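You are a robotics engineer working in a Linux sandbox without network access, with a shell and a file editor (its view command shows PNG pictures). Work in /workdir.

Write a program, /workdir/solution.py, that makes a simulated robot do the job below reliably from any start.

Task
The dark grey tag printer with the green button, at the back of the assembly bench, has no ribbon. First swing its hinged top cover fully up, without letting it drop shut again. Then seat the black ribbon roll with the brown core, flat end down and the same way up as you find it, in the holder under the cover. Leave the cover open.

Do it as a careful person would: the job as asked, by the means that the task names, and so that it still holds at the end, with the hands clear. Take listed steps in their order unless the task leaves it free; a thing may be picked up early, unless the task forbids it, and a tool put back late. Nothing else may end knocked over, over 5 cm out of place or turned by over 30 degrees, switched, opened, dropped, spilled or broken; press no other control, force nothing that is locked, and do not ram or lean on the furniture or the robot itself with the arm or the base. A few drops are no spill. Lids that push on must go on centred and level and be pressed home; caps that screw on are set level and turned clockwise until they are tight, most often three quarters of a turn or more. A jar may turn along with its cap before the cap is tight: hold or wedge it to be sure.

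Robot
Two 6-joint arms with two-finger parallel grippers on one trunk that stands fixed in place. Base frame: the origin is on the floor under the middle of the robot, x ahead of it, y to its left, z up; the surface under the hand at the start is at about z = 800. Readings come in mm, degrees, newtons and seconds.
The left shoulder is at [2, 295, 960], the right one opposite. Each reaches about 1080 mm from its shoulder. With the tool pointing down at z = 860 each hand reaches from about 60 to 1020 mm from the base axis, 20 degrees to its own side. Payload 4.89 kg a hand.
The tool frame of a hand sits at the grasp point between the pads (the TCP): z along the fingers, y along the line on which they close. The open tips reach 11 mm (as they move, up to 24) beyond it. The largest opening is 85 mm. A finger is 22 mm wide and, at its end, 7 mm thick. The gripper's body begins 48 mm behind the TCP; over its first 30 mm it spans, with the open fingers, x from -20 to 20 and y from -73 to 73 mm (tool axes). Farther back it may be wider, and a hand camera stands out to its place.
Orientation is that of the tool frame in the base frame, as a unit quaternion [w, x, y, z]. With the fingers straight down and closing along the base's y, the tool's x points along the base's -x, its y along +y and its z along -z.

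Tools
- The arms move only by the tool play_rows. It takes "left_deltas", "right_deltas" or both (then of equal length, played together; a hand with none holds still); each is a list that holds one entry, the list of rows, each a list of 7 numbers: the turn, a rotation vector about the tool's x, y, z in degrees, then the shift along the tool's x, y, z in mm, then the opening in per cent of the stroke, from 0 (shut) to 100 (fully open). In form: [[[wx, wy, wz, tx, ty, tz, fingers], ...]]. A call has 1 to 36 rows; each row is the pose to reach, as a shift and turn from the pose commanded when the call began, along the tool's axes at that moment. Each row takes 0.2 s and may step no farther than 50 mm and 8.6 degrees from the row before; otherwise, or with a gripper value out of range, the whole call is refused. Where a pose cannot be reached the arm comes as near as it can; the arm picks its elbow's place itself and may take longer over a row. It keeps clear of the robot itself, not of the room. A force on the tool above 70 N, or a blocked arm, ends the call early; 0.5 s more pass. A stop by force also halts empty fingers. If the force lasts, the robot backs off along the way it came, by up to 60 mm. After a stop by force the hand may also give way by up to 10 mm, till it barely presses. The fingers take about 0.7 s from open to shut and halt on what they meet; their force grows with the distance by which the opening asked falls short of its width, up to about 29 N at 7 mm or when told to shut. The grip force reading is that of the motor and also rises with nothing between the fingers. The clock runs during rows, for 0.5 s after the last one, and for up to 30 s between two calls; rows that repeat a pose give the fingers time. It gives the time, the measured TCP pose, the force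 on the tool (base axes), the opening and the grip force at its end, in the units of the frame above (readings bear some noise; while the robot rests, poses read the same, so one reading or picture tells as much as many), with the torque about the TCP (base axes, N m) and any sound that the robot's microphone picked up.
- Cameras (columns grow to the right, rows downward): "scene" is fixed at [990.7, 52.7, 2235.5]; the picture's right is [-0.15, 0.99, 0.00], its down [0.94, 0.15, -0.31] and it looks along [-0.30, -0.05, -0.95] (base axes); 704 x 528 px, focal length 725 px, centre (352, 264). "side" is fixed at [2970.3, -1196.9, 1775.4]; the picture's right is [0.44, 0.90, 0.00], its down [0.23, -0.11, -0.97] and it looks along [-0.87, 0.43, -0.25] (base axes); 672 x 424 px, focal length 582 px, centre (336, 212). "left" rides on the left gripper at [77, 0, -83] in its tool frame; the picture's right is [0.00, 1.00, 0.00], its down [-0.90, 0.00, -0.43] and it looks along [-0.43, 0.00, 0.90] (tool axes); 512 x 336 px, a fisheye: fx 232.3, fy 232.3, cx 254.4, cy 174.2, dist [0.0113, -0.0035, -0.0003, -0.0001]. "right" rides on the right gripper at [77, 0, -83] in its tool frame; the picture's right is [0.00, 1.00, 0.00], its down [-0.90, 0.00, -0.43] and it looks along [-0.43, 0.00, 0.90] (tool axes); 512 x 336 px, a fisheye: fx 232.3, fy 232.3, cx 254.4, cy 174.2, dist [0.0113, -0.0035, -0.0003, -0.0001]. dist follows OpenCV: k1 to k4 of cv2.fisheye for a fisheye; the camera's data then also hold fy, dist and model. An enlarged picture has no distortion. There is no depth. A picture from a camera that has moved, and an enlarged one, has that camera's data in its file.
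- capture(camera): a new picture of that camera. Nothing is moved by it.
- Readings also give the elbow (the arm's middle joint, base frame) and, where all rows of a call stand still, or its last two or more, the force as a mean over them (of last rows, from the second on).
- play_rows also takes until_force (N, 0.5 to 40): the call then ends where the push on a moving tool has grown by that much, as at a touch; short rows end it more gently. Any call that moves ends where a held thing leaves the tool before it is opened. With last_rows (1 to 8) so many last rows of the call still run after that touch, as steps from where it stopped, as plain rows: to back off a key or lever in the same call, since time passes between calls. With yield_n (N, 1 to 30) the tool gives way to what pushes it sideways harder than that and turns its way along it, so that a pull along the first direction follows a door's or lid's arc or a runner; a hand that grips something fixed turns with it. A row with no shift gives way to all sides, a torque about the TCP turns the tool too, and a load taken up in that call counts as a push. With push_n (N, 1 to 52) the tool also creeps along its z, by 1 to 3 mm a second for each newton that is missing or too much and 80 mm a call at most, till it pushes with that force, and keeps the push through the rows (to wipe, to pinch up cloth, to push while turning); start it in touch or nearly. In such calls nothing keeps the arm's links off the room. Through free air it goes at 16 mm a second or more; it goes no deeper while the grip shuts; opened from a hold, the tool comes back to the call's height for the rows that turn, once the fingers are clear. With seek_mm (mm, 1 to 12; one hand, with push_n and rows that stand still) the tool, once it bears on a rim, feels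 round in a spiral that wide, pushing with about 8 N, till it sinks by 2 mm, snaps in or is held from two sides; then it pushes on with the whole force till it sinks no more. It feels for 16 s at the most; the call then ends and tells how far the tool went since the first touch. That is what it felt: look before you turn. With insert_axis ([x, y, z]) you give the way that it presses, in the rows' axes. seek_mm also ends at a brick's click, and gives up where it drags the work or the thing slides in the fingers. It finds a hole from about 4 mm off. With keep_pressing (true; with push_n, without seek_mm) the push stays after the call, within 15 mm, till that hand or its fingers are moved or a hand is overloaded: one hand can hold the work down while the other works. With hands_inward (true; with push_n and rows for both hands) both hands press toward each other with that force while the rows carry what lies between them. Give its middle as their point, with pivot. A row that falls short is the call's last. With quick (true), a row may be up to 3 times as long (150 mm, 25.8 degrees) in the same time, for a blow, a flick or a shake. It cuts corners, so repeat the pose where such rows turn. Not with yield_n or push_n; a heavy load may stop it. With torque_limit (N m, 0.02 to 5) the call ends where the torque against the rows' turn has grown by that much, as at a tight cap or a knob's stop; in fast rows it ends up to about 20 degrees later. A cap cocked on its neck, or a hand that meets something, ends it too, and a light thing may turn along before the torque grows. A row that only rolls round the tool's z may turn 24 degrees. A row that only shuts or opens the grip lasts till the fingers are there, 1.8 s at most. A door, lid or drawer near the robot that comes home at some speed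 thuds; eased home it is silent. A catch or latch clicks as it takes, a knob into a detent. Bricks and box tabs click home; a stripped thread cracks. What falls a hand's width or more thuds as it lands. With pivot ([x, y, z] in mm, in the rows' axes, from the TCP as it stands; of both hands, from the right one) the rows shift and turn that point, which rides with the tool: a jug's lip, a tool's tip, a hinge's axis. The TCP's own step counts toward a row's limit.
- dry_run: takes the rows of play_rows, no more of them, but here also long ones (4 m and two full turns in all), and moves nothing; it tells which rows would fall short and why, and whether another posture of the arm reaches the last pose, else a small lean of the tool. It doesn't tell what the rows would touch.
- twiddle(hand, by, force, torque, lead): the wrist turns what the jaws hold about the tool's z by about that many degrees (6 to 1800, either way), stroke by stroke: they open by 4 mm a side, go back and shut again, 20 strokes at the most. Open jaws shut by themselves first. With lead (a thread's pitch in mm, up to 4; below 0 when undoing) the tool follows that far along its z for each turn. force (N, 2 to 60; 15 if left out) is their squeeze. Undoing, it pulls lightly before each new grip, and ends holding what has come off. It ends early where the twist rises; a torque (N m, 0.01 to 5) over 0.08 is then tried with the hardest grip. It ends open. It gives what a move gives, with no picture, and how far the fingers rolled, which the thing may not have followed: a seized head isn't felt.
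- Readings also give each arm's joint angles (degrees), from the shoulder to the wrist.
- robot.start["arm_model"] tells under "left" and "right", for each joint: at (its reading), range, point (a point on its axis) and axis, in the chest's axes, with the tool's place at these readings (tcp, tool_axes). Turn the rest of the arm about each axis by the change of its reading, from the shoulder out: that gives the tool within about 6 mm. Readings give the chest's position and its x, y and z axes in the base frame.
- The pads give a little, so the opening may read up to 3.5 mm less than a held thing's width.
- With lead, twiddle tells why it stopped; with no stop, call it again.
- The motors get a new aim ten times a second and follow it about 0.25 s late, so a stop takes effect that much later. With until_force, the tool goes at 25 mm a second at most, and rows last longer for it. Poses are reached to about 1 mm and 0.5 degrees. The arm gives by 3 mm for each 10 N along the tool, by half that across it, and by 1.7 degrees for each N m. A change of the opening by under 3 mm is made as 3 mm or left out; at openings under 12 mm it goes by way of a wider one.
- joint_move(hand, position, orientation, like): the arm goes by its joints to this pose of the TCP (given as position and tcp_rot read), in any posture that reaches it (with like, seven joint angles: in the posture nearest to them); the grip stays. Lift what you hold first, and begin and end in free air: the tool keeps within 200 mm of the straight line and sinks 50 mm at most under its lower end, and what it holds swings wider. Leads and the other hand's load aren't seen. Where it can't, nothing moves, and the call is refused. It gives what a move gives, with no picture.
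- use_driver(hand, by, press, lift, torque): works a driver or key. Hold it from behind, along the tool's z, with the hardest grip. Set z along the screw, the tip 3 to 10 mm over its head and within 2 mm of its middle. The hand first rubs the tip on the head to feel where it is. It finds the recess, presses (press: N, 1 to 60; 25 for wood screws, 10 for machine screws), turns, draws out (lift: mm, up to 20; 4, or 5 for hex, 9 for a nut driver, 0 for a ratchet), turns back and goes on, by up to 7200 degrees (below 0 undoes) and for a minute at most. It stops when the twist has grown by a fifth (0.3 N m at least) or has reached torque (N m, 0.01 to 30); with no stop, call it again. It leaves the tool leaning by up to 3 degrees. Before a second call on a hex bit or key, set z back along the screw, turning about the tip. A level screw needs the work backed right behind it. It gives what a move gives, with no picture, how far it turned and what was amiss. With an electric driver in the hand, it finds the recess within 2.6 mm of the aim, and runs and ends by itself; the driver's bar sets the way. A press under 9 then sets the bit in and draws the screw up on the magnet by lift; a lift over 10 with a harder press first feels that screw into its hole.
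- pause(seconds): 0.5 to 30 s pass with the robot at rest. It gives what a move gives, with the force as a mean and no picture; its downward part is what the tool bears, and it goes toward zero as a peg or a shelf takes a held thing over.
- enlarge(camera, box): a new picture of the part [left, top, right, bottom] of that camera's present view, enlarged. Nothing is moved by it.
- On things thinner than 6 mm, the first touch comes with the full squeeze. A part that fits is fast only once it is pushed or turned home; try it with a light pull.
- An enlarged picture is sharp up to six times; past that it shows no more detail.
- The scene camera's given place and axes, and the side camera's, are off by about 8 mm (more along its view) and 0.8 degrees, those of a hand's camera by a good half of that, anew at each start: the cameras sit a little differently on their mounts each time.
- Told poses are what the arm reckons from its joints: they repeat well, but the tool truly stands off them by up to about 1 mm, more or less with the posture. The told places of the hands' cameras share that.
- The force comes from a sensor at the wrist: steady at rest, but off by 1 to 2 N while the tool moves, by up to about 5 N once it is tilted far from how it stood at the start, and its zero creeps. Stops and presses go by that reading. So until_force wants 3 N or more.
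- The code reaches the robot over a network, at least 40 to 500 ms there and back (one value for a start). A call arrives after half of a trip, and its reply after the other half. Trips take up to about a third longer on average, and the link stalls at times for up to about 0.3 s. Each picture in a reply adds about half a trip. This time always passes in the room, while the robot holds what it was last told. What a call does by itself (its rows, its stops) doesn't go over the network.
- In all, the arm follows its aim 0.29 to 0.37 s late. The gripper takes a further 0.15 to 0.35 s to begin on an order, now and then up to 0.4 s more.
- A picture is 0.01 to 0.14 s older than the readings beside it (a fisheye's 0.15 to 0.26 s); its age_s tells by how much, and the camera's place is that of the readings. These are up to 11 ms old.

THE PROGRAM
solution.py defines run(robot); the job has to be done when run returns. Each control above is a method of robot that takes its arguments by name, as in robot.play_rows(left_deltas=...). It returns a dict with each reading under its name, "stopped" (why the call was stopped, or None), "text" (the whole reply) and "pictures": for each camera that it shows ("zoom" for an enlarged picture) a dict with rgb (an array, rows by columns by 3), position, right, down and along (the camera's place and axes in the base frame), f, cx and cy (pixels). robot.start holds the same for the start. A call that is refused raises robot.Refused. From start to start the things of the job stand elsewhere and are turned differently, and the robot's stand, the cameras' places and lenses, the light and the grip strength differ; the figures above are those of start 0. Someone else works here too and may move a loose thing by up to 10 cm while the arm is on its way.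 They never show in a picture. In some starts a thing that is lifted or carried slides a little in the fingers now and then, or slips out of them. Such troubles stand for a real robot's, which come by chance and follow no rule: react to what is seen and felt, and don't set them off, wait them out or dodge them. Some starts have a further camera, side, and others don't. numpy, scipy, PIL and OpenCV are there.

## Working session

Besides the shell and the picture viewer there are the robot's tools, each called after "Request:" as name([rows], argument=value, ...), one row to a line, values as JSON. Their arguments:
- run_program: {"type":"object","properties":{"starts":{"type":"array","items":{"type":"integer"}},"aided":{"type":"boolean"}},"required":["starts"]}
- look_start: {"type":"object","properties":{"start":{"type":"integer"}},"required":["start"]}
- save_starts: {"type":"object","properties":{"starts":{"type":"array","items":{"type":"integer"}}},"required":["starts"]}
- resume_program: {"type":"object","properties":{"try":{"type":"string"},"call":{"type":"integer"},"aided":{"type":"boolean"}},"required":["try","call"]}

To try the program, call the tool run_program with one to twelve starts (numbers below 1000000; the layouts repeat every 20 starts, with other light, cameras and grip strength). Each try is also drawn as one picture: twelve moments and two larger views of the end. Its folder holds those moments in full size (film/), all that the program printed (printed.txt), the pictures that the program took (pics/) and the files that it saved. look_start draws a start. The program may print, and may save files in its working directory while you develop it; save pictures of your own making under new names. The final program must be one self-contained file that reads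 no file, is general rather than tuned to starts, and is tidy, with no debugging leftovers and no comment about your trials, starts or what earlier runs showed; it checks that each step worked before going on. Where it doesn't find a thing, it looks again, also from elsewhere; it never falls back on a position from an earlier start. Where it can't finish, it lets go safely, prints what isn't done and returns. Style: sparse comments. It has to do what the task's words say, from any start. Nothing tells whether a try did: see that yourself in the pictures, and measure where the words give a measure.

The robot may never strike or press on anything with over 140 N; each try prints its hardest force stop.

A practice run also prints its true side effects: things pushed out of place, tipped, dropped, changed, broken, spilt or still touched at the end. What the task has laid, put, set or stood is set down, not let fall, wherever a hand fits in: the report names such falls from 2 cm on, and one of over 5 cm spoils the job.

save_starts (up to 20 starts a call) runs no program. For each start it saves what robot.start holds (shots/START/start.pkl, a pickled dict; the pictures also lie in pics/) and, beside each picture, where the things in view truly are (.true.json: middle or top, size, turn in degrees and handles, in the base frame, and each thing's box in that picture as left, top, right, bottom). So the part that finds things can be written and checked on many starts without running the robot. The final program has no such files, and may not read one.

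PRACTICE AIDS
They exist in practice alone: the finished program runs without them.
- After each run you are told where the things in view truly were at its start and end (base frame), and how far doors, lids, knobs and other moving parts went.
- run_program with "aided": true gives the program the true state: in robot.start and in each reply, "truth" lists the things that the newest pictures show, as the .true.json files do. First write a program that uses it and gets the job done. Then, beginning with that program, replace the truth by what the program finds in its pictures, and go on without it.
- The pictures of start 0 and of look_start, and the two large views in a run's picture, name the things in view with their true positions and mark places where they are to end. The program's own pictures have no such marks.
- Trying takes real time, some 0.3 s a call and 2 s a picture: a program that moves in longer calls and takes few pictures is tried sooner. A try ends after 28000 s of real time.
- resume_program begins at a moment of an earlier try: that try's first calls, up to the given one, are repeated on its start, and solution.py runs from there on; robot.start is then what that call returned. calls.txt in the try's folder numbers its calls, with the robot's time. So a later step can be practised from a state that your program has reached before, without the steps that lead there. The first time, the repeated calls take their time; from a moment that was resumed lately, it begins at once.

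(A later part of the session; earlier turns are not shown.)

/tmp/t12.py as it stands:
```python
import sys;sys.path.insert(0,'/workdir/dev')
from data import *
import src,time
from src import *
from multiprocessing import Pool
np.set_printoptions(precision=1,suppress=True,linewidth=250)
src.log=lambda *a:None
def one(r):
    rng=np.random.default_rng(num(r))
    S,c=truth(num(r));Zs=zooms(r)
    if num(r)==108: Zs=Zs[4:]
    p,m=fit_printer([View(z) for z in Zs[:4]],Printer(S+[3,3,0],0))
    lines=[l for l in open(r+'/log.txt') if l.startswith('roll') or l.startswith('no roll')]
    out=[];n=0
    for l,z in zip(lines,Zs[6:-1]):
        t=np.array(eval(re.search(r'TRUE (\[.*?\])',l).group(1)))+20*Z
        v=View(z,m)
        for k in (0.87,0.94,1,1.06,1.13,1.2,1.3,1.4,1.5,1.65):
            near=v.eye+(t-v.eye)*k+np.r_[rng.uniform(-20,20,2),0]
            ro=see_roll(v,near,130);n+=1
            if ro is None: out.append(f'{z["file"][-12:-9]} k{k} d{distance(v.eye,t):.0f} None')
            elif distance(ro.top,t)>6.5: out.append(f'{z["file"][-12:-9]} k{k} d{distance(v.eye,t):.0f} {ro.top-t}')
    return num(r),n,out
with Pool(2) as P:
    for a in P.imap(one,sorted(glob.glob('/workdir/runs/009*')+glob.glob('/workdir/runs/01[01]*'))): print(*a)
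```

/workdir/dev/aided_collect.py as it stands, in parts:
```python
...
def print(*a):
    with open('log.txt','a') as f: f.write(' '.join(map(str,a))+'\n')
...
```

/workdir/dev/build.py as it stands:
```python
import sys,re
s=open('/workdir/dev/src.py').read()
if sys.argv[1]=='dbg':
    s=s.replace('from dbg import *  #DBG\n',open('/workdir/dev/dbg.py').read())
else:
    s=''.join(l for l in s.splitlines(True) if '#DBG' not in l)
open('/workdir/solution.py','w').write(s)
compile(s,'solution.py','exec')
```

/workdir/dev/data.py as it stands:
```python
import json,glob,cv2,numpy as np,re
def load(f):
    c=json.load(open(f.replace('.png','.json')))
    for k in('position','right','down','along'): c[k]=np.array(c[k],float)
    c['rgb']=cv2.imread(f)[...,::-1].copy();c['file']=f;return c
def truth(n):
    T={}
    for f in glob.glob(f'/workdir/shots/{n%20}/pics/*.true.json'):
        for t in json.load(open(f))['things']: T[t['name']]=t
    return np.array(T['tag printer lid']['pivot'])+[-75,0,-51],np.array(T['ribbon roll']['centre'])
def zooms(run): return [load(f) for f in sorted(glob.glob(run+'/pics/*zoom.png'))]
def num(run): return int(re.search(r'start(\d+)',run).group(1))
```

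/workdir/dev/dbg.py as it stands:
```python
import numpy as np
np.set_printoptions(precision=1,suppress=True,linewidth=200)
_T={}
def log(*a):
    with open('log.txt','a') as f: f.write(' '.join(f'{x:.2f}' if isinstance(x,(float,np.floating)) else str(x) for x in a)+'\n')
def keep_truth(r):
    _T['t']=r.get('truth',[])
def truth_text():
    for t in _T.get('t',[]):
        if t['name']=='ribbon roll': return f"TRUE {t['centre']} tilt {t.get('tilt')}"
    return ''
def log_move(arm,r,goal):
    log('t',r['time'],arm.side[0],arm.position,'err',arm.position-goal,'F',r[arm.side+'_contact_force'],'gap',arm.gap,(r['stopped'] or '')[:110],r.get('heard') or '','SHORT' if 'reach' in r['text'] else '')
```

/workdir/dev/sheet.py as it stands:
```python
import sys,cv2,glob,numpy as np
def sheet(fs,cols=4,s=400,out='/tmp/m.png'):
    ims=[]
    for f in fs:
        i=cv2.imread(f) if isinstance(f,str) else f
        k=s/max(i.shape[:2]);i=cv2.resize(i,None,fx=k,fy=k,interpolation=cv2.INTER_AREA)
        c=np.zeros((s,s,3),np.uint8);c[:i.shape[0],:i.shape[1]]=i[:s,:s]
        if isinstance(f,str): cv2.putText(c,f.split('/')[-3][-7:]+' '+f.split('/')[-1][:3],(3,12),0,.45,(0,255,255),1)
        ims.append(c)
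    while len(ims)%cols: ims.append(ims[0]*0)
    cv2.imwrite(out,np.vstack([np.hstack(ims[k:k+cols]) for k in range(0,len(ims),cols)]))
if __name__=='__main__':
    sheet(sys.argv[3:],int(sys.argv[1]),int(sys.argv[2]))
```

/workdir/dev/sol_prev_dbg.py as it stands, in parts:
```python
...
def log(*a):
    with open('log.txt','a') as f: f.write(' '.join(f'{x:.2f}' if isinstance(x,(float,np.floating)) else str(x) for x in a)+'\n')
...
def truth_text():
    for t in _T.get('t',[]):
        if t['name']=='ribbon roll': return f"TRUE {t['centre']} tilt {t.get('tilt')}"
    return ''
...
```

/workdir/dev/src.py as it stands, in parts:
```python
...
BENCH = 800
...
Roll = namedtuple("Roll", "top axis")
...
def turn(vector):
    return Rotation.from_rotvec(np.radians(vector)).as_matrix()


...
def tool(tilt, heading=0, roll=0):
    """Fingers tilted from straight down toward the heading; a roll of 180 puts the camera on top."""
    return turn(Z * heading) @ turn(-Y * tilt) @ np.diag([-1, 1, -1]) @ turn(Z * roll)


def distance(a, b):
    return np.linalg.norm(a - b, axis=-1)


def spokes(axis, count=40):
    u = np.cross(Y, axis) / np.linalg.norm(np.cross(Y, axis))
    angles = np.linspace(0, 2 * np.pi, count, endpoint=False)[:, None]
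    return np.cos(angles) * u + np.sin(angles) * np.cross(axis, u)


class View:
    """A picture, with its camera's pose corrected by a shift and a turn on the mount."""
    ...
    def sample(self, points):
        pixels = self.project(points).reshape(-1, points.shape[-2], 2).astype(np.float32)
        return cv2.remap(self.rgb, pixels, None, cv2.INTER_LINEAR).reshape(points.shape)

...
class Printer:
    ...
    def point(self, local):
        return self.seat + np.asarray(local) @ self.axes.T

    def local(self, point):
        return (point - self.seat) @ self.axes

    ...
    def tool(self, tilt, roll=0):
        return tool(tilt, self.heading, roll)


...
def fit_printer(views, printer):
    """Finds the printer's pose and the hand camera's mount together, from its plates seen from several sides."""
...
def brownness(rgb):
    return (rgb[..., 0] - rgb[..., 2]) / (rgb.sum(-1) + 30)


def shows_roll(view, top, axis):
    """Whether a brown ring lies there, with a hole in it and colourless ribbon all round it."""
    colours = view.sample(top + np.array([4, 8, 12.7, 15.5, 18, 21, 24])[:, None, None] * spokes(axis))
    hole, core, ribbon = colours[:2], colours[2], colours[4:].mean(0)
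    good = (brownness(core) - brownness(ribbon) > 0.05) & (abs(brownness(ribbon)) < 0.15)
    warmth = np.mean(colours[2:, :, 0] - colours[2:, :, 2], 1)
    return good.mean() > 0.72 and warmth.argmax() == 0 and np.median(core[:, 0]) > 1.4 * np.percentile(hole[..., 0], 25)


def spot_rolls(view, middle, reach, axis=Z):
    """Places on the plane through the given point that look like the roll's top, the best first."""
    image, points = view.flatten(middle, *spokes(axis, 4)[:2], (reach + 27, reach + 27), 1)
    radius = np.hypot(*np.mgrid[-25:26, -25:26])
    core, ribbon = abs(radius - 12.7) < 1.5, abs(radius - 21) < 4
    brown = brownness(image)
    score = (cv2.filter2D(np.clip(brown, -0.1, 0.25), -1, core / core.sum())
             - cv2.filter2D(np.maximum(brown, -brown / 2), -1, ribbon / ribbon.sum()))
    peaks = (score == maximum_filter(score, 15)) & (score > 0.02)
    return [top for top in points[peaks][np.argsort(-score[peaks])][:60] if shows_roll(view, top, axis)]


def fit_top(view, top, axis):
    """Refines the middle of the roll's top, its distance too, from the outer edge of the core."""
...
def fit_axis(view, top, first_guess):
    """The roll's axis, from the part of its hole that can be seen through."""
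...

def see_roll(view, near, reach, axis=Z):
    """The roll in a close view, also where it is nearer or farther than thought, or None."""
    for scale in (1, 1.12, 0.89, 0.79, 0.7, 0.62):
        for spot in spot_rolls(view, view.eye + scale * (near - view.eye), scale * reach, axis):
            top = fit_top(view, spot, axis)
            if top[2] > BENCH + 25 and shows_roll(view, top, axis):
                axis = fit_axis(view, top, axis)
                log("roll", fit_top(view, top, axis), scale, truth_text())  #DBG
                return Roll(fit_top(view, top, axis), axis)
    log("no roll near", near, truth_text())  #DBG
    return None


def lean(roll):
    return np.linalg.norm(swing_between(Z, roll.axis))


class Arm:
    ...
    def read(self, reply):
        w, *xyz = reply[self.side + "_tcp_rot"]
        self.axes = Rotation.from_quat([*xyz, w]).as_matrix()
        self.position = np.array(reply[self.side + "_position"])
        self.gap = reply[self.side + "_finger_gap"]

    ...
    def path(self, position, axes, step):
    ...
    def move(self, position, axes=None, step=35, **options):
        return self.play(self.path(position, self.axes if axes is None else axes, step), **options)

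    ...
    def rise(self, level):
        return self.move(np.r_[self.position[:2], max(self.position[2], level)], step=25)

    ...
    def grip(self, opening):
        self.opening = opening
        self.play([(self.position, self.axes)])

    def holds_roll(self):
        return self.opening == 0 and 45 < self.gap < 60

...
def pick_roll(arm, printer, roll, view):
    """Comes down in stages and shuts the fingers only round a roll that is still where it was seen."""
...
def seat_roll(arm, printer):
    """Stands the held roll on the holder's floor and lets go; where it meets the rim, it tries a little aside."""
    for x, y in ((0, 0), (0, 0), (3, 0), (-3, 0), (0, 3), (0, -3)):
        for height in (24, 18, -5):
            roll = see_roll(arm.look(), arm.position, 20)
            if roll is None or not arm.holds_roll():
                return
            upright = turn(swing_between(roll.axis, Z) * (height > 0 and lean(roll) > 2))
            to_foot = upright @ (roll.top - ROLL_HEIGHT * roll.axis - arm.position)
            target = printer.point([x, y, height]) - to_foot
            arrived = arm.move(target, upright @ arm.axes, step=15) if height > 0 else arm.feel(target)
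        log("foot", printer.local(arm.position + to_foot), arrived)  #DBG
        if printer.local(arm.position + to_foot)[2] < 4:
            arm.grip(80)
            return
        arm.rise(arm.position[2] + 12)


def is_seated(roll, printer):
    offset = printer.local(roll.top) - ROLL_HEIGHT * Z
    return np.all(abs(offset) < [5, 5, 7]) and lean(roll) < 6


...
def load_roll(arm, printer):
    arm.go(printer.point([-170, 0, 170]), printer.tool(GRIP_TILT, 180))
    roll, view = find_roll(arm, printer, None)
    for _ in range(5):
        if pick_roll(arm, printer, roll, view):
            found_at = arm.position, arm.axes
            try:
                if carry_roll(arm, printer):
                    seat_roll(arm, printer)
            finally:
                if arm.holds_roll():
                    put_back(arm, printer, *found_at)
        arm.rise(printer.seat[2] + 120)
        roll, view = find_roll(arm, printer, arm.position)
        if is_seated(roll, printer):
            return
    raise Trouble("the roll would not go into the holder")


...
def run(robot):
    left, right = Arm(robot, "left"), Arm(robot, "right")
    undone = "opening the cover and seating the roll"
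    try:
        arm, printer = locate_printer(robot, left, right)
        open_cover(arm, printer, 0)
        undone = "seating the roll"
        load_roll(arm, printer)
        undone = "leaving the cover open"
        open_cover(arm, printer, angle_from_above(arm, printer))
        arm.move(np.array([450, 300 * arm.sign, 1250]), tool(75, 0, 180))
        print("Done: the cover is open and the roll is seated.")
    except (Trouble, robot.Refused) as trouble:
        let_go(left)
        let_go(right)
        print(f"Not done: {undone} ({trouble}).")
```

```bash
cd /workdir/dev; python3 - <<'E'
s=open('src.py').read()
s=s.replace("for scale in (1, 1.12, 0.89, 0.79, 0.7, 0.62):","for scale in (0.62, 0.7, 0.79, 0.89, 1, 1.12):")
open('src.py','w').write(s)
E
sed -i 's/for a in P.imap(one,\(.*\)): print(\*a)/for a in P.imap(one,\1): print(a[0],a[1],[o for o in a[2] if "None" not in o or "k1 " in o])/' /tmp/t12.py
time OMP_NUM_THREADS=1 python3 /tmp/t12.py; cd ../runs; python3 ../dev/sheet.py 4 330 $PWD/009_start0/pics/057_zoom.png $PWD/009_start21/pics/0{57,61}_zoom.png $PWD/0*_start103/pics/058_zoom.png $PWD/010_start110/pics/0{51,58,63}_zoom.png
```

```text
0 110 ['048 k1 d315 [15.1  6.3 95.3]', '048 k1.13 d315 [15.   6.4 94.3]', '048 k1.3 d315 [15.   6.3 94.5]', '053 k1.3 d223 [13.  -3.1 72.2]', '057 k1 d165 None', '061 k1 d259 [ 17.3 -26.3  78.4]', '061 k1.06 d259 [  9.9 -17.1  45.2]', '061 k1.13 d259 [ 18.2 -26.2  81.9]', '061 k1.3 d259 [ 17.2 -26.3  78.4]', '065 k1.3 d223 [12.3 -5.1 70.3]', '069 k1.3 d143 [ 8.  -1.3 27.2]', '073 k1.3 d115 [12.4 -2.5 35.6]']
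21 120 ['049 k0.87 d319 [ 2.9 11.9 96. ]', '049 k0.94 d319 [  3.2  12.8 105.4]', '049 k1 d319 [  3.5  12.4 102.7]', '049 k1.06 d319 [  3.3  12.8 106. ]', '049 k1.13 d319 [ 0.6 11.1 86.1]', '049 k1.2 d319 [ 3.8 11.7 96.4]', '049 k1.3 d319 [ 5.   9.7 85.7]', '053 k0.87 d228 [11.5  1.4 72. ]', '053 k0.94 d228 [11.5  1.5 71.3]', '053 k1 d228 [11.6  1.5 71.3]', '053 k1.06 d228 [11.6  1.5 71.3]', '053 k1.13 d228 [10.9  2.  66.3]', '053 k1.2 d228 [11.5  1.5 72. ]', '053 k1.3 d228 [11.6  1.5 71.3]', '057 k1 d181 None', '061 k1 d271 None', '067 k0.87 d335 [18.2 33.1 97.9]', '067 k0.94 d335 [18.1 32.9 97.1]', '067 k1 d335 [18.2 32.8 97.4]', '067 k1.06 d335 [18.2 33.1 98.1]', '067 k1.13 d335 [18.2 33.1 98. ]', '067 k1.2 d335 [18.2 33.1 98.2]', '067 k1.3 d335 [18.1 33.  97.2]', '071 k0.87 d227 [10.5 -2.2 67.2]', '071 k0.94 d227 [10.4 -2.3 66.3]', '071 k1.06 d227 [10.3 -2.2 66.7]', '071 k1.13 d227 [10.5 -2.2 67.3]', '071 k1.2 d227 [ 8.9 -0.1 62.6]', '071 k1.3 d227 [10.1 -1.4 68.9]', '075 k0.87 d147 [ 9.6 -3.8 40.9]', '075 k0.94 d147 [10.3 -3.5 42.1]', '075 k1 d147 [10.  -2.8 40. ]', '075 k1.06 d147 [10.2 -3.5 42.1]', '075 k1.13 d147 [ 4.1 -0.1 15.6]', '075 k1.2 d147 [ 9.2 -4.1 37.9]', '079 k0.87 d118 [10.4 -1.9 34.4]', '079 k0.94 d118 [10.4 -1.9 33.3]', '079 k1 d118 [10.4 -2.  34.3]', '079 k1.06 d118 [10.3 -2.1 34.7]', '079 k1.13 d118 [10.9 -2.6 35.7]', '079 k1.2 d118 [10.3 -1.8 33.5]', '079 k1.3 d118 [ 9.8 -3.6 31.5]']
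32 80 ['050 k0.87 d318 [ 16.4 -10.8  97.1]', '050 k0.94 d318 [16.3 -9.8 92.5]', '050 k1 d318 [16.3 -9.8 92.4]', '050 k1.06 d318 [16.2 -9.8 91.9]', '050 k1.13 d318 [ 16.4 -10.8  97.1]', '050 k1.2 d318 [ 16.3 -10.3  94.7]', '050 k1.3 d318 [ 16.5  -6.  100.5]', '055 k0.87 d225 [ 9.9  0.  71.1]', '055 k0.94 d225 [11.7 -4.3 70.1]', '055 k1 d225 [ 7.5  1.  71.9]', '055 k1.06 d225 [ 8.5  0.7 71.8]', '055 k1.13 d225 [ 8.8  1.  69.5]', '055 k1.2 d225 [11.9 -3.6 68.3]', '059 k0.87 d144 [11.4 -4.  43.7]', '059 k0.94 d144 [11.2 -3.9 43.5]', '059 k1 d144 [11.4 -3.5 43.2]', '059 k1.06 d144 [11.5 -3.6 43.9]', '059 k1.13 d144 [11.3 -3.8 43.9]', '059 k1.2 d144 [11.5 -3.8 43.9]', '059 k1.3 d144 [11.4 -6.  45.7]', '063 k0.87 d116 [11.3 -2.3 36.4]', '063 k0.94 d116 [11.5 -5.9 36. ]', '063 k1 d116 [11.5 -2.3 36.5]', '063 k1.06 d116 [11.5 -2.5 37.1]', '063 k1.13 d116 [11.2 -1.5 37. ]', '063 k1.2 d116 [11.3 -2.2 35.6]', '063 k1.3 d116 [11.8 -4.2 36. ]']
102 80 ['047 k0.87 d320 [ 7.9 -0.6 94.7]', '047 k1 d320 [ 7.9 -0.6 94.5]', '047 k1.13 d320 [ 8.2  0.  96.9]', '052 k0.87 d228 [10.3 -0.8 69.9]', '052 k1 d228 [10.4 -0.6 69.6]', '052 k1.13 d228 [10.4 -0.5 68.9]', '052 k1.3 d228 [10.2 -0.5 68.7]', '056 k0.87 d147 [10.9  1.1 47. ]', '056 k1 d147 [11.1  0.9 45.6]', '056 k1.13 d147 [10.9  1.1 47. ]', '056 k1.3 d147 [10.5  1.5 44.8]', '059 k0.87 d117 [11.   0.6 36.6]', '059 k1 d117 [ 9.5  2.8 33.9]', '059 k1.13 d117 [ 9.4  3.  33.4]', '059 k1.3 d117 [11.1 -2.1 36.7]']
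103 120 ['058 k1 d388 None', '063 k0.87 d323 [30.   0.7 97.7]', '063 k0.94 d323 [30.   0.3 95.7]', '063 k1 d323 [29.5  0.5 94.4]', '063 k1.06 d323 [29.6  0.5 94.4]', '063 k1.13 d323 [29.5  0.5 94.4]', '063 k1.2 d323 [30.   0.3 95.8]', '063 k1.3 d323 [30.   0.3 95.8]', '067 k0.87 d222 [ 9.   2.2 62.6]', '067 k0.94 d222 [ 9.8  1.1 72.8]', '067 k1 d222 [ 9.4  0.8 69.2]', '067 k1.06 d222 [ 9.   0.9 63.6]', '067 k1.13 d222 [ 9.4  0.8 69.7]', '067 k1.2 d222 [ 9.4  0.7 70.9]', '067 k1.3 d222 [ 7.9  4.7 63.6]', '074 k0.87 d253 [-21.8  14.4  77.3]', '074 k0.94 d253 [-21.6  14.3  76.1]', '074 k1 d253 [-21.6  14.3  76.1]', '074 k1.06 d253 [-21.1  14.8  76.9]', '074 k1.13 d253 [-20.8  14.7  75.9]', '074 k1.2 d253 [-21.6  14.5  77. ]', '074 k1.3 d253 [-21.2  14.1  74.1]', '079 k0.87 d224 [ 9.4  1.3 73.3]', '079 k0.94 d224 [ 9.   2.1 68.2]', '079 k1 d224 [ 6.1  6.4 73.1]', '079 k1.06 d224 [ 8.7  0.7 67.7]', '079 k1.13 d224 [ 9.   3.7 73.1]', '079 k1.2 d224 [ 8.7  0.7 67.6]', '079 k1.3 d224 [ 6.9  5.  66.1]', '082 k0.87 d141 [ 8.6  1.6 42.4]', '082 k0.94 d141 [ 8.7  3.7 46.9]', '082 k1 d141 [ 8.7  1.2 43.4]', '082 k1.06 d141 [ 8.4  2.5 41. ]', '082 k1.13 d141 [ 9.   3.5 46. ]', '082 k1.2 d141 [ 8.5  2.8 43.2]', '086 k0.87 d113 [ 8.9  2.  37.3]', '086 k0.94 d113 [ 8.9  2.  37.5]', '086 k1 d113 [ 8.9  2.8 37. ]', '086 k1.06 d113 [ 8.9  2.8 37.1]', '086 k1.13 d113 [ 8.4  4.4 36.8]', '086 k1.2 d113 [ 8.5  0.3 37.4]']
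104 80 ['047 k0.87 d315 [10.1  2.6 99.2]', '047 k1 d315 [10.1  2.6 99.3]', '047 k1.13 d315 [ 9.7  2.2 97.4]', '047 k1.3 d315 [ 10.1   2.8 103. ]', '052 k0.87 d221 [11.1 -0.8 71.8]', '052 k1 d221 [11.3 -2.6 67.5]', '052 k1.13 d221 [11.4 -2.2 67.4]', '052 k1.3 d221 [11.3 -2.5 67.4]', '055 k0.87 d141 [10.9 -0.2 46.3]', '055 k1 d141 [11.6 -2.5 46.1]', '055 k1.13 d141 [11.3 -2.2 43.8]', '059 k0.87 d113 [10.7 -0.  35.2]', '059 k1 d113 [10.5  0.  35.5]', '059 k1.13 d113 [10.7 -0.5 34.4]', '059 k1.3 d113 [10.4  0.  34.6]']
105 80 ['047 k0.87 d310 [17.5 -4.9 97. ]', '047 k0.94 d310 [17.5 -4.9 96.9]', '047 k1 d310 [12.3  1.3 93.9]', '047 k1.06 d310 [17.4 -5.2 95.8]', '047 k1.13 d310 [ 12.2   1.2 100.4]', '047 k1.2 d310 [17.4 -5.2 95.7]', '047 k1.3 d310 [16.8 -0.4 96.1]', '052 k0.87 d217 [11.5 -0.  65.2]', '052 k0.94 d217 [11.2  1.2 68.3]', '052 k1 d217 [12.2 -1.2 68.8]', '052 k1.06 d217 [11.7 -0.1 67.6]', '052 k1.13 d217 [11.4 -0.4 64.3]', '052 k1.2 d217 [11.8 -1.2 68.6]', '052 k1.3 d217 [11.6  0.1 63.8]', '055 k0.87 d137 [11.9 -1.4 42.4]', '055 k0.94 d137 [12.  -0.2 44.2]', '055 k1 d137 [12.  -0.2 44.3]', '055 k1.06 d137 [11.9 -1.6 43.3]', '055 k1.13 d137 [11.9 -0.6 43.9]', '055 k1.2 d137 [12.  -0.2 44.2]', '055 k1.3 d137 [11.   1.3 41.1]', '059 k0.87 d109 [11.8 -0.2 33.3]', '059 k0.94 d109 [12.  -0.6 34.5]', '059 k1 d109 [11.8 -1.  34.2]', '059 k1.06 d109 [11.8 -0.2 33.3]', '059 k1.13 d109 [12.  -0.5 34.3]', '059 k1.2 d109 [12.1 -1.5 34.3]', '059 k1.3 d109 [12.1 -0.6 35. ]']
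106 110 ['049 k0.87 d320 [ 1.  -1.5 12.2]', '049 k0.94 d320 [ 4.2 -2.6 82.6]', '049 k1 d320 [ 0.9 -1.5 11.6]', '049 k1.06 d320 [ 4.2 -2.6 82.6]', '049 k1.13 d320 [ 0.7 -1.5  9. ]', '049 k1.2 d320 [14.5 -4.3 96.6]', '049 k1.3 d320 [ 0.7 -1.5  9.1]', '049 k1.4 d320 [ 0.8 -1.5  9.1]', '049 k1.5 d320 [ 0.8 -1.5  9.1]', '049 k1.65 d320 [ 0.8 -1.5  9.2]', '053 k0.87 d228 [ 7.8  2.1 66. ]', '053 k0.94 d228 [ 6.8  2.3 67.5]', '053 k1 d228 [ 6.9  2.3 68.3]', '053 k1.06 d228 [11.2 -2.7 70.5]', '053 k1.13 d228 [10.   0.8 70.1]', '053 k1.2 d228 [ 6.8  2.3 67.6]', '053 k1.3 d228 [ 8.7  1.2 67. ]', '060 k0.87 d265 [-15.3  23.9  78.5]', '060 k0.94 d265 [-15.4  23.   76.6]', '060 k1 d265 [-12.9  28.3  83.4]', '060 k1.06 d265 [-15.4  23.   76.6]', '060 k1.13 d265 [-12.9  28.3  83.3]', '060 k1.2 d265 [-15.4  22.5  75.6]', '060 k1.3 d265 [-13.6  26.4  78.2]', '065 k0.87 d231 [11.1 -1.9 73.5]', '065 k0.94 d231 [11.1 -2.  72.6]', '065 k1 d231 [10.9 -3.2 74.5]', '065 k1.06 d231 [11.  -2.  72.6]', '065 k1.13 d231 [11.  -2.  72.6]', '065 k1.2 d231 [11.  -2.1 71.9]', '065 k1.3 d231 [11.1 -1.7 74.7]', '069 k0.87 d150 [ 7.2  2.1 44.1]', '069 k0.94 d150 [10.  -0.2 41.2]', '069 k1 d150 [10.6 -0.3 43.7]', '069 k1.06 d150 [ 7.1  2.6 48. ]', '069 k1.13 d150 [ 5.5  2.5 41.1]', '069 k1.2 d150 [11.2 -0.3 46.3]', '069 k1.3 d150 [10.7  0.1 46.5]', '073 k0.87 d119 [11.5 -0.3 39.8]', '073 k0.94 d119 [11.4 -0.1 39.7]', '073 k1 d119 [11.3 -0.5 36.8]', '073 k1.06 d119 [11.5  0.  37.6]', '073 k1.13 d119 [11.3 -0.8 36.7]', '073 k1.2 d119 [10.8  0.7 37.9]', '073 k1.3 d119 [11.5 -0.2 39.4]']
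107 80 ['049 k0.87 d304 [12.1  4.1 98.9]', '049 k0.94 d304 [ 5.8  9.2 96.8]', '049 k1 d304 [  9.7   8.8 102.5]', '049 k1.06 d304 [  8.9   9.2 101.7]', '049 k1.13 d304 [  9.7   8.8 102.4]', '049 k1.2 d304 [ 5.8  9.2 96.8]', '049 k1.3 d304 [ 5.8  9.2 97.9]', '053 k0.87 d211 [ 6.9  5.4 65.6]', '053 k0.94 d211 [ 6.9  5.4 65.7]', '053 k1 d211 [ 6.7  5.4 67.6]', '053 k1.06 d211 [ 7.   5.6 67.3]', '053 k1.13 d211 [ 5.4  5.5 66. ]', '053 k1.2 d211 [ 6.1  5.3 64.7]', '053 k1.3 d211 [ 9.5  4.3 59.7]', '057 k0.87 d130 [10.1  2.4 38. ]', '057 k0.94 d130 [11.1 -0.7 40.5]', '057 k1 d130 [10.5  1.3 38.4]', '057 k1.06 d130 [10.6  2.4 39.3]', '057 k1.13 d130 [10.4  1.  35.8]', '057 k1.2 d130 [10.9  1.9 38.8]', '057 k1.3 d130 [10.5  2.9 39.7]', '061 k0.87 d102 [ 7.1  5.3 29.7]', '061 k0.94 d102 [10.6 -0.8 32.9]', '061 k1 d102 [10.6  0.1 31.4]', '061 k1.06 d102 [10.5  1.5 31.6]', '061 k1.13 d102 [ 7.2  5.4 28.1]', '061 k1.2 d102 [10.   1.4 29. ]', '061 k1.3 d102 [ 6.2  2.4 17.6]']
108 80 ['065 k0.87 d316 [10.8 -1.6 90.5]', '065 k0.94 d316 [  8.1  -4.  102.5]', '065 k1 d316 [ 6.9 -3.9 97.5]', '065 k1.06 d316 [ 8.5 -2.8 96.8]', '065 k1.13 d316 [ 6.8 -3.9 97.3]', '065 k1.2 d316 [  7.7  -4.1 101.8]', '065 k1.3 d316 [  9.1  -2.9 103.7]', '070 k0.87 d221 [11.8  0.3 71.2]', '070 k0.94 d221 [11.8 -2.  73. ]', '070 k1 d221 [12.1 -1.1 71.9]', '070 k1.06 d221 [11.7 -2.  73.1]', '070 k1.13 d221 [11.7  0.3 70.5]', '070 k1.2 d221 [11.8  0.9 71.4]', '070 k1.3 d221 [11.5  0.7 71.5]', '073 k0.87 d140 [11.6  0.5 44.9]', '073 k0.94 d140 [11.2 -0.4 44.1]', '073 k1 d140 [11.6 -1.2 44.5]', '073 k1.06 d140 [11.8 -0.9 47.3]', '073 k1.13 d140 [11.3  0.1 43.9]', '073 k1.2 d140 [11.5 -1.  44.9]', '077 k0.87 d112 [10.5  2.5 34.9]', '077 k0.94 d112 [10.9  1.9 34.8]', '077 k1 d112 [11.3 -1.3 36. ]', '077 k1.06 d112 [11.1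  1.3 35.2]', '077 k1.13 d112 [ 8.5  4.5 35.4]', '077 k1.2 d112 [10.9 -0.7 34.4]', '077 k1.3 d112 [11.2  1.5 35.9]']
109 80 ['047 k0.87 d307 [15.5  4.7 94.5]', '047 k0.94 d307 [14.8  5.7 87.2]', '047 k1 d307 [131.  104.4  91.7]', '047 k1.06 d307 [15.5  4.7 94.5]', '047 k1.13 d307 [16.   4.5 98.3]', '047 k1.2 d307 [15.2  5.  91.4]', '047 k1.3 d307 [15.2  3.  89.2]', '052 k0.87 d216 [12.8  0.6 66.4]', '052 k0.94 d216 [13.2  0.6 67.3]', '052 k1 d216 [12.4  0.9 65.5]', '052 k1.06 d216 [12.5  1.  66.1]', '052 k1.13 d216 [12.8 -0.6 67.2]', '052 k1.2 d216 [12.4  0.9 65.5]', '052 k1.3 d216 [12.4  0.9 65.5]', '055 k0.87 d135 [11.8  0.8 40.6]', '055 k0.94 d135 [11.9  0.9 41.5]', '055 k1 d135 [11.8  0.9 41.3]', '055 k1.06 d135 [11.8  0.1 40.8]', '055 k1.13 d135 [11.9  1.1 42.3]', '055 k1.2 d135 [11.9  0.2 41.7]', '059 k0.87 d107 [ 9.1  5.1 35.2]', '059 k0.94 d107 [ 8.6  5.4 35.6]', '059 k1 d107 [ 9.2  5.  35. ]', '059 k1.06 d107 [11.8  0.6 33.2]', '059 k1.13 d107 [11.8  0.6 33.2]', '059 k1.2 d107 [11.8  0.6 33.9]', '059 k1.3 d107 [11.7  0.8 32.9]']
110 110 ['051 k1 d415 None', '058 k1 d415 None', '063 k1 d370 None', '068 k0.87 d328 [ 33.7 -13.5  99. ]', '068 k0.94 d328 [ 33.1 -10.6  99.6]', '068 k1 d328 [ 33.7 -13.6  99.1]', '068 k1.06 d328 [ 32.4 -10.4  97.1]', '068 k1.13 d328 [ 34.  -13.6 100.3]', '068 k1.2 d328 [32.5 -9.9 97.9]', '068 k1.3 d328 [ 33.  -12.5  96.5]', '072 k0.87 d222 [12.   0.8 69.5]', '072 k0.94 d222 [11.6  0.3 67.8]', '072 k1 d222 [12.1  0.9 70.3]', '072 k1.06 d222 [12.1  0.9 70.3]', '072 k1.13 d222 [12.2 -1.3 70.5]', '072 k1.2 d222 [12.1  0.9 70.2]', '072 k1.3 d222 [11.   3.3 69.2]', '076 k0.87 d142 [11.5 -0.1 42.2]', '076 k0.94 d142 [12.  -0.  45.4]', '076 k1 d142 [11.8  0.1 44.4]', '076 k1.06 d142 [11.5  0.4 42.8]', '076 k1.13 d142 [12.  -0.  45.5]', '076 k1.2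 d142 [11.8  0.4 45.2]', '076 k1.3 d142 [10.6  3.9 45.5]', '080 k0.87 d113 [11.5 -0.6 35.3]', '080 k0.94 d113 [11.2  1.8 34.2]', '080 k1 d113 [10.7  3.4 36.7]', '080 k1.06 d113 [10.6  3.5 36.4]', '080 k1.13 d113 [10.7  3.3 36.8]', '080 k1.2 d113 [11.6  2.2 36.9]', '080 k1.3 d113 [11.5 -0.6 35.3]']
111 110 ['047 k0.87 d322 [15.1  6.7 89.1]', '047 k0.94 d322 [19.   5.  94.6]', '047 k1 d322 [15.   6.7 88.9]', '047 k1.06 d322 [14.6  6.8 90.2]', '047 k1.13 d322 [14.6  6.8 90.3]', '047 k1.2 d322 [15.1  6.7 89.2]', '047 k1.3 d322 [ 20.3   3.6 100.8]', '052 k0.87 d227 [10.8  3.  64.4]', '052 k0.94 d227 [11.5  1.5 67.9]', '052 k1 d227 [10.8  2.9 65. ]', '052 k1.06 d227 [11.4  1.4 67.1]', '052 k1.13 d227 [10.8  2.7 64.3]', '052 k1.2 d227 [10.9  2.1 63.6]', '052 k1.3 d227 [10.3  3.8 61.1]', '055 k0.87 d149 [-15.6   0.1  46.7]', '055 k0.94 d149 [-15.5   0.   46.3]', '055 k1 d149 [-15.5   0.   46.1]', '055 k1.06 d149 [-15.4  -0.1  45.8]', '055 k1.13 d149 [-15.4  -0.1  45.8]', '055 k1.2 d149 [-15.5   0.   46.2]', '055 k1.3 d149 [-15.4  -0.1  45.8]', '059 k0.87 d251 [-16.2   1.   79.9]', '059 k0.94 d251 [-16.1   1.   79.7]', '059 k1 d251 [-16.1   1.   79.6]', '059 k1.06 d251 [-16.1   1.1  79.1]', '059 k1.13 d251 [-16.1   1.   79.6]', '059 k1.2 d251 [-16.1   1.   79.6]', '059 k1.3 d251 [-16.2   1.2  79.1]', '063 k0.87 d230 [10.7 -0.2 70.6]', '063 k0.94 d230 [10.6 -0.2 70.7]', '063 k1 d230 [10.7  3.2 68.7]', '063 k1.06 d230 [10.7 -0.2 71.1]', '063 k1.13 d230 [ 6.7  5.9 62.9]', '063 k1.2 d230 [10.9 -0.1 70.6]', '063 k1.3 d230 [ 9.5  4.2 65.8]', '067 k0.87 d148 [11.6  1.9 47.1]', '067 k0.94 d148 [11.  -0.1 45.1]', '067 k1 d148 [11.  -0.1 45.6]', '067 k1.06 d148 [11.2  0.  45.6]', '067 k1.13 d148 [11.6  1.9 47.1]', '067 k1.2 d148 [11.4  1.4 44.9]', '071 k0.87 d118 [10.5 -0.2 37. ]', '071 k0.94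 d118 [10.9  1.  35.4]', '071 k1 d118 [10.9  0.9 35.5]', '071 k1.06 d118 [10.6  0.1 37.3]', '071 k1.13 d118 [11.   1.  36.4]', '071 k1.2 d118 [10.8  0.8 35.6]', '071 k1.3 d118 [10.8  0.9 36.6]']
113 80 ['048 k0.87 d312 [18.9  4.  98.9]', '048 k1 d312 [18.9  4.  98.7]', '048 k1.13 d312 [18.9  4.  98.7]', '048 k1.3 d312 [18.8  4.2 98.9]', '053 k1 d220 [12.3 -1.  65.4]', '053 k1.13 d220 [12.3 -1.  64.7]', '053 k1.3 d220 [12.  -0.7 65.3]', '057 k1 d141 [12.3 -1.9 40.6]', '057 k1.13 d141 [13.5 -1.5 45.5]', '060 k1.13 d112 [13.4 -1.3 34.5]', '060 k1.3 d112 [12.5 -3.7 30.9]']
114 80 ['050 k0.87 d314 [  1.6   4.5 101.2]', '050 k0.94 d314 [  1.6   4.5 101.4]', '050 k1 d314 [ 1.9  4.4 96.7]', '050 k1.06 d314 [ 3.4  3.9 88.9]', '050 k1.13 d314 [ 1.3  3.8 90.7]', '050 k1.2 d314 [  1.6   4.5 101.2]', '050 k1.3 d314 [ 3.5  4.  87.4]', '054 k0.87 d222 [11.8  0.5 65.1]', '054 k1 d222 [12.   1.1 66. ]', '054 k1.13 d222 [12.8  1.3 69. ]', '054 k1.2 d222 [12.7  1.1 68. ]', '054 k1.3 d222 [12.2  0.9 66.9]', '058 k0.87 d142 [12.  -0.5 42.4]', '058 k1 d142 [12.  -0.3 43.7]', '058 k1.13 d142 [12.2  0.4 42.1]', '058 k1.3 d142 [11.9 -0.6 43.7]', '062 k0.87 d114 [12.6  2.1 35.2]', '062 k0.94 d114 [12.4  0.5 34.5]', '062 k1 d114 [12.6  2.2 35.3]', '062 k1.06 d114 [12.3  0.1 35.1]', '062 k1.13 d114 [12.6  1.5 35.7]', '062 k1.2 d114 [12.6  2.2 34.8]', '062 k1.3 d114 [12.7  1.9 35.4]']
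123 80 ['054 k0.87 d326 [ 0.6 13.6 92.6]', '054 k0.94 d326 [ 0.6 13.6 93.3]', '054 k1 d326 [ 0.6 13.6 93.3]', '054 k1.06 d326 [ 0.6 13.5 92.1]', '054 k1.13 d326 [ 0.6 13.6 92.3]', '054 k1.2 d326 [ 0.6 13.6 93.3]', '054 k1.3 d326 [ 2.5 12.5 96. ]', '065 k0.87 d225 [ 1.4 11.4 71.2]', '065 k0.94 d225 [ 1.7 11.4 72.6]', '065 k1 d225 [ 3.1 11.  71.2]', '065 k1.06 d225 [ 1.1 11.5 74.9]', '065 k1.13 d225 [ 3.1 11.  71.7]', '065 k1.2 d225 [ 3.1 10.9 71.5]', '065 k1.3 d225 [ 1.3 11.2 71.7]', '068 k0.87 d144 [ 5.4  9.1 44. ]', '068 k0.94 d144 [ 2.7 10.6 44.4]', '068 k1 d144 [ 2.1 10.9 45.6]', '068 k1.06 d144 [ 6.   8.2 46.3]', '068 k1.13 d144 [ 4.1 10.  45.5]', '068 k1.2 d144 [ 6.1  7.4 44.4]', '068 k1.3 d144 [ 2.9 10.9 44.7]', '072 k0.87 d116 [ 2.6 10.2 34.9]', '072 k0.94 d116 [ 3.5 10.2 35.8]', '072 k1 d116 [ 3.5 10.3 35.1]', '072 k1.06 d116 [ 2.8  9.9 34. ]', '072 k1.13 d116 [ 6.4  7.6 34.9]', '072 k1.2 d116 [ 6.5  6.6 34. ]', '072 k1.3 d116 [ 3.7 10.2 36.6]']
127 80 ['049 k0.87 d322 [21.1  1.6 98.7]', '049 k0.94 d322 [21.1  1.6 98.6]', '049 k1 d322 [17.6  5.7 97.5]', '049 k1.06 d322 [17.7  5.5 96.9]', '049 k1.13 d322 [21.2  1.6 98.8]', '049 k1.2 d322 [21.2  1.6 98.9]', '049 k1.3 d322 [21.2  1.6 98.8]', '053 k0.87 d217 [12.1 -3.1 68.4]', '053 k0.94 d217 [11.8 -0.1 64. ]', '053 k1 d217 [11.   0.2 63.9]', '053 k1.06 d217 [11.4  0.2 65.2]', '053 k1.13 d217 [11.4 -0.  64.6]', '053 k1.2 d217 [11.9 -0.4 65.6]', '053 k1.3 d217 [11.5  0.  65.3]', '057 k0.87 d135 [12.1 -3.8 40.3]', '057 k0.94 d135 [11.8  0.7 42.6]', '057 k1 d135 [10.7  1.1 39.7]', '057 k1.06 d135 [12.1  0.3 43. ]', '057 k1.13 d135 [11.8  0.6 42.5]', '057 k1.2 d135 [12.5 -0.5 43. ]', '057 k1.3 d135 [11.6  0.3 41.3]', '061 k0.87 d107 [ 9.8  2.4 31.5]', '061 k1 d107 [11.  -3.7 31.3]', '061 k1.06 d107 [10.7  2.1 32.2]', '061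 k1.2 d107 [ 9.9  2.3 31.7]', '061 k1.3 d107 [ 7.2 -1.2 19.5]']
130 80 ['053 k0.87 d321 [  1.3   7.9 104.1]', '053 k1 d321 [  3.9   5.7 104.2]', '053 k1.13 d321 [  3.9   5.7 104.2]', '053 k1.3 d321 [ 2.5  6.2 95.4]', '061 k0.87 d220 [ 5.3  8.  72.6]', '061 k1 d220 [ 4.4  8.4 67. ]', '061 k1.13 d220 [ 5.1  8.3 70.7]', '061 k1.3 d220 [ 5.5  7.6 69.6]', '065 k0.87 d138 [ 4.6  8.1 43.6]', '065 k1 d138 [ 3.1  9.  43.9]', '065 k1.13 d138 [ 6.6  4.2 43.1]', '065 k1.2 d138 [ 6.4  5.5 43.8]', '065 k1.3 d138 [ 6.3  5.2 41.6]', '068 k0.87 d113 [ 4.7  7.9 35.6]', '068 k1 d113 [ 5.9  5.  34.2]', '068 k1.13 d113 [ 4.4  8.1 35.8]', '068 k1.3 d113 [ 5.6  6.3 35.6]']
132 190 []
real	1m18.441s
user	2m16.397s
sys	0m7.217s
```

View /tmp/m.png

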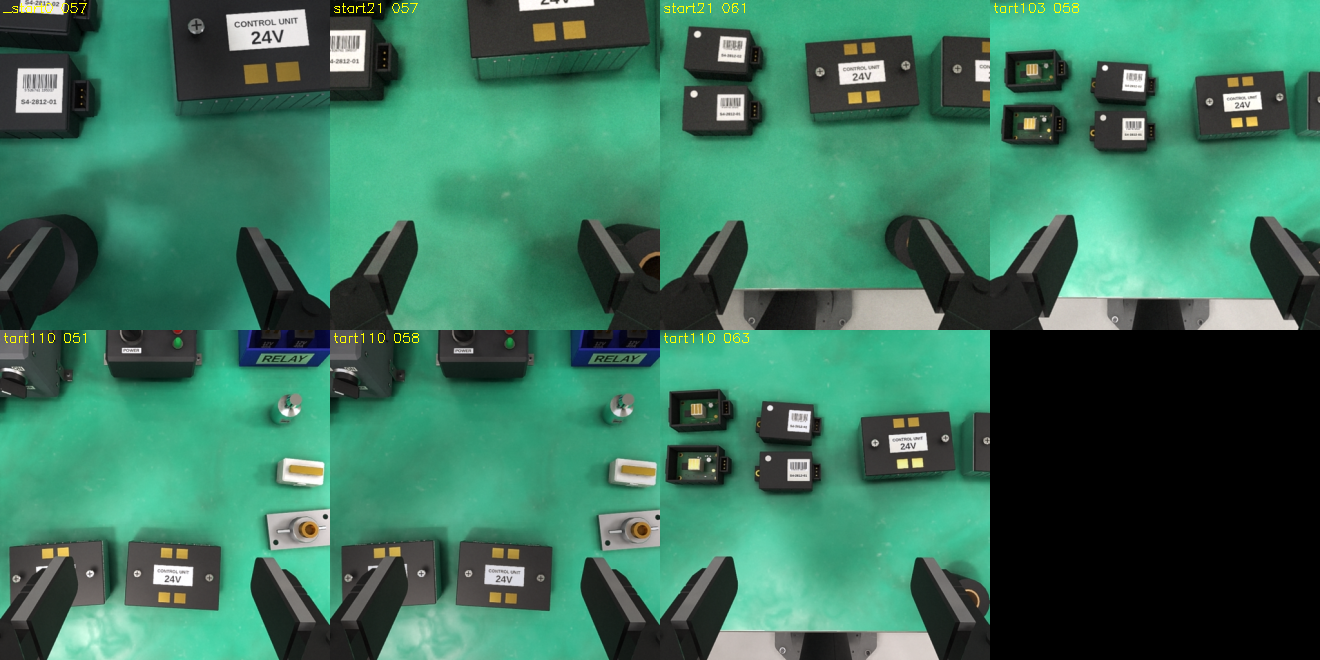

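```bash
cd /workdir/dev; python3 - <<'E'
s=open('src.py').read()
old=s[s.index('def shows_roll'):s.index('def spot_rolls')]
new='''def warmth(view, top, axis, radius=12.7):
    red, _, blue = view.sample(top + radius * spokes(axis)).T
    return np.median(red - blue)


def shows_roll(view, top, axis):
    """Whether a brown ring lies there, with a hole in it and colourless ribbon all round it."""
    colours = view.sample(top + np.array([4, 8, 12.7, 18, 21, 24])[:, None, None] * spokes(axis))
    hole, core, ribbon = colours[:2], colours[2], colours[3:].mean(0)
    good = (brownness(core) - np.maximum(brownness(ribbon), -0.02) > 0.05) & (abs(brownness(ribbon)) < 0.15)
    return (good.mean() > 0.72 and np.median(core[:, 0]) > 1.4 * np.percentile(hole[..., 0], 25)
            and warmth(view, top, axis) > max(warmth(view, top, axis, radius) for radius in (15.5, 18)))


'''
s=s.replace(old,new)
old=s[s.index('def see_roll'):s.index('def lean')]
new='''def see_roll(view, near, reach, axis=Z):
    """The roll in a close view, also where it is nearer or farther than thought, or None."""
    tops = [fit_top(view, spot, axis) for scale in (0.62, 0.7, 0.79, 0.89, 1, 1.12)
            for spot in spot_rolls(view, view.eye + scale * (near - view.eye), scale * reach, axis)[:3]]
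    tops = [top for top in tops if top[2] > BENCH + 25 and shows_roll(view, top, axis)]
    if not tops:
        log("no roll near", near, truth_text())  #DBG
        return None
    top = max(tops, key=lambda top: warmth(view, top, axis))
    axis = fit_axis(view, top, axis)
    log("roll", fit_top(view, top, axis), len(tops), truth_text())  #DBG
    return Roll(fit_top(view, top, axis), axis)


'''
s=s.replace(old,new)
open('src.py','w').write(s)
E
cat > /tmp/t12.py <<'E'
import sys;sys.path.insert(0,'/workdir/dev')
from data import *
import src,time
from src import *
from multiprocessing import Pool
np.set_printoptions(precision=1,suppress=True,linewidth=250)
src.log=lambda *a:None
def one(r):
    rng=np.random.default_rng(num(r))
    S,c=truth(num(r));Zs=zooms(r)
    if num(r)==108: Zs=Zs[4:]
    p,m=fit_printer([View(z) for z in Zs[:4]],Printer(S+[3,3,0],0))
    lines=[l for l in open(r+'/log.txt') if l.startswith('roll') or l.startswith('no roll')]
    out=[];n=0;t0=time.time()
    for l,z in zip(lines,Zs[6:-1]):
        t=np.array(eval(re.search(r'TRUE (\[.*?\])',l).group(1)))+20*Z
        v=View(z,m);bad=[]
        for k in (0.9,1,1.06,1.2,1.3,1.5,1.62):
            near=v.eye+(t-v.eye)*k+np.r_[rng.uniform(-20,20,2),0]
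            ro=see_roll(v,near,300 if k==1 else 130);n+=1
            if ro is None or distance(ro.top,t)>6.5: bad.append((k,None if ro is None else ro.top-t))
        if bad: out.append(f'{z["file"][-12:-9]} d{distance(v.eye,t):.0f} x{len(bad)} {bad[0]}')
    return num(r),n,round((time.time()-t0)/n,2),out[:4]
with Pool(2) as P:
    for a in P.imap(one,sorted(glob.glob('/workdir/runs/009*')+glob.glob('/workdir/runs/01[01]*'))): print(*a)
E
time OMP_NUM_THREADS=1 python3 /tmp/t12.py
cat > /tmp/t13.py <<'E'
import sys;sys.path.insert(0,'/workdir/dev')
from data import *
import src
from src import *
src.log=lambda *a:None
out=[]
for f in sorted(glob.glob('/workdir/shots/*/pics/*scene.png')+glob.glob('/workdir/runs/*/pics/000_scene.png')):
    n=int(f.split('/')[3]) if 'shots' in f else num(f)
    S,c=truth(n)
    sp=spot_rolls(View(load(f)),np.array([520,0,840]),450)
    d=[int(distance(s[:2],c[:2])) for s in sp]
    out.append(f'{n}:{d}')
print(' '.join(out))
E
python3 /tmp/t13.py
```

```text
0 77 0.13 ['057 d165 x7 (0.9, None)']
21 84 0.13 ['057 d181 x7 (0.9, None)', '061 d271 x7 (0.9, None)']
32 56 0.14 []
102 56 0.13 []
103 84 0.14 ['058 d388 x7 (0.9, None)']
104 56 0.14 []
105 56 0.14 []
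106 77 0.13 ['049 d320 x7 (0.9, array([ 0.8, -1.5,  9.2]))']
107 56 0.14 []
108 56 0.14 []
109 56 0.14 []
110 77 0.12 ['051 d415 x7 (0.9, None)', '058 d415 x7 (0.9, None)', '063 d370 x7 (0.9, None)']
111 77 0.13 []
113 56 0.13 []
114 56 0.13 []
123 56 0.13 []
127 56 0.13 []
130 56 0.13 []
132 133 0.13 []
0:[26] 0:[26] 0:[26] 12:[10] 5:[3] 6:[20] 0:[26] 1:[11] 13:[] 19:[25] 2:[16] 5:[3] 0:[26] 21:[26] 22:[10] 25:[14] 27:[10] 31:[11] 32:[15] 39:[4] 43:[16] 46:[10, 212] 48:[5] 57:[8] 0:[26] 21:[26] 32:[15] 0:[26] 21:[26] 32:[15] 102:[13] 103:[8] 104:[10] 105:[15] 106:[10] 107:[9] 108:[25] 109:[12, 219] 110:[8, 250] 111:[21] 113:[21] 114:[22] 123:[25] 127:[6] 130:[10] 132:[10, 219] 0:[26] 1:[11] 10:[2] 11:[10] 12:[10] 13:[] 14:[19] 15:[9] 16:[15] 17:[14] 18:[18] 19:[25] 2:[16] 3:[19] 4:[16] 5:[3] 6:[20] 7:[14] 8:[26] 9:[20]
real	1m35.379s
user	2m54.990s
sys	0m2.311s
```

```bash
cd /workdir/dev; python3 - <<'E'
s=open('src.py').read()
s=s.replace('''            if roll is None or not arm.holds_roll():
                return
''','''            if roll is None or not arm.holds_roll():
                return False
''')
s=s.replace('''        if printer.local(arm.position + to_foot)[2] < 4:
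            arm.grip(80)
            return
        arm.rise(arm.position[2] + 12)
''','''        if arm.holds_roll() and printer.local(arm.position + to_foot)[2] < 4:
            arm.grip(80)
            return True
        arm.rise(arm.position[2] + 12)
    return False
''')
s=s.replace('''        if pick_roll(arm, printer, roll, view):
            found_at = arm.position, arm.axes
            try:
                if carry_roll(arm, printer):
                    seat_roll(arm, printer)
''','''        set_down = False
        if pick_roll(arm, printer, roll, view):
            found_at = arm.position, arm.axes
            try:
                set_down = carry_roll(arm, printer) and seat_roll(arm, printer)
''')
s=s.replace("        if is_seated(roll, printer):\n","        if set_down and is_seated(roll, printer):\n")
s=s.replace("[5, 5, 7]","[5, 5, 8]")
s=s.replace("arm.move(np.array([450, 300 * arm.sign, 1250]), tool(75, 0, 180))","arm.move(np.array([600, 200 * arm.sign, 1220]), tool(60, 0, 180))")
open('src.py','w').write(s)
open('fault.py','w').write('''

_carry,_seat,_gp=carry_roll,seat_roll,grip_pose
_n=[0,0]
def _drop(arm):
    log('FAULT drop at',arm.position)
    arm.grip(100); arm.grip(0)
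    return False
def carry_roll(arm, printer):
    _n[0]+=1
    kind=FAULTS[int(round(printer.seat[0]/50-16.9))*3+int(round(printer.seat[1]/50+.5))]
    _T['kind']=kind
    log('FAULT',kind,_n)
    if _n[0]>1: return _carry(arm, printer)
    if kind[0]=='bench':
        a=printer.point([-200,0,7]); arm.rise(a[2])
        arm.move(arm.position+(a-arm.position)*kind[1],printer.tool(30,180))
        return _drop(arm)
    if kind[0]=='at':
        for stop in ([-200, 0, 7], [-140, 0, 105]):
            if stop[0]<kind[1][0]:
                arm.rise(printer.seat[2]+7); arm.move(printer.point(stop),printer.tool(30,180))
        arm.move(printer.point(kind[1]))
        return _drop(arm)
    r=_carry(arm, printer)
    return r
def seat_roll(arm, printer):
    _n[1]+=1
    kind=_T['kind']
    if _n[1]==1 and kind[0]=='aim':
        return _seat(arm,Printer(printer.seat+kind[1],printer.heading))
    return _seat(arm,printer)
def grip_pose(roll,heading,height):
    p,a=_gp(roll,heading,height)
    if TILT and _n[0]==0:
        a=a@turn(Y*TILT[0]); p=p+a@np.array(TILT[1])
    return p,a
''')
open('build.py','w').write('''import sys,re
s=open('/workdir/dev/src.py').read()
if sys.argv[1]=='dbg':
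    s=s.replace('from dbg import *  #DBG\\n',open('/workdir/dev/dbg.py').read())
    if len(sys.argv)>2:
        s+=f'\\nFAULTS={sys.argv[2]}\\nTILT={sys.argv[3] if len(sys.argv)>3 else None}\\n'+open('/workdir/dev/fault.py').read()
else:
    s=''.join(l for l in s.splitlines(True) if '#DBG' not in l)
open('/workdir/solution.py','w').write(s)
compile(s,'solution.py','exec')
''')
E
python3 - <<'E'
import sys;sys.path.insert(0,'/workdir/dev')
from data import *
for n in range(20):
    S,c=truth(n); print(n,S[:2],int(round(S[0]/50-16.9))*3+int(round(S[1]/50+.5)),c[:2],end=' | ')
E
```

```text
0 [895.  25.] 4 [491.  18.] | 1 [895. -25.] 3 [ 364. -121.] | 2 [895.  75.] 5 [383. 192.] | 3 [895.  25.] 4 [ 336. -210.] | 4 [895.  25.] 4 [ 380. -229.] | 5 [945.  25.] 7 [ 431. -225.] | 6 [845. -25.] 0 [ 343. -117.] | 7 [845. -25.] 0 [306.  81.] | 8 [945.  25.] 7 [407.  -7.] | 9 [845.  25.] 1 [320.  53.] | 10 [895.  25.] 4 [ 337. -178.] | 11 [945.  25.] 7 [ 420. -207.] | 12 [895. -25.] 3 [ 302. -191.] | 13 [895.  25.] 4 [405. 209.] | 14 [895.  25.] 4 [330. -76.] | 15 [945.  25.] 7 [469. -57.] | 16 [895.  25.] 4 [363.  19.] | 17 [895.  75.] 5 [ 398. -182.] | 18 [895.  25.] 4 [381. 129.] | 19 [845.  25.] 1 [ 366. -158.] | 
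```

```bash
cd /workdir/dev; python3 build.py dbg "{0:('bench',0.5),1:('aim',[5,0,0]),3:('bench',0.55),4:('at',[-30,10,105]),5:('at',[-140,0,105]),7:('at',[-4,0,105])}"
```

```text
(no output)
```

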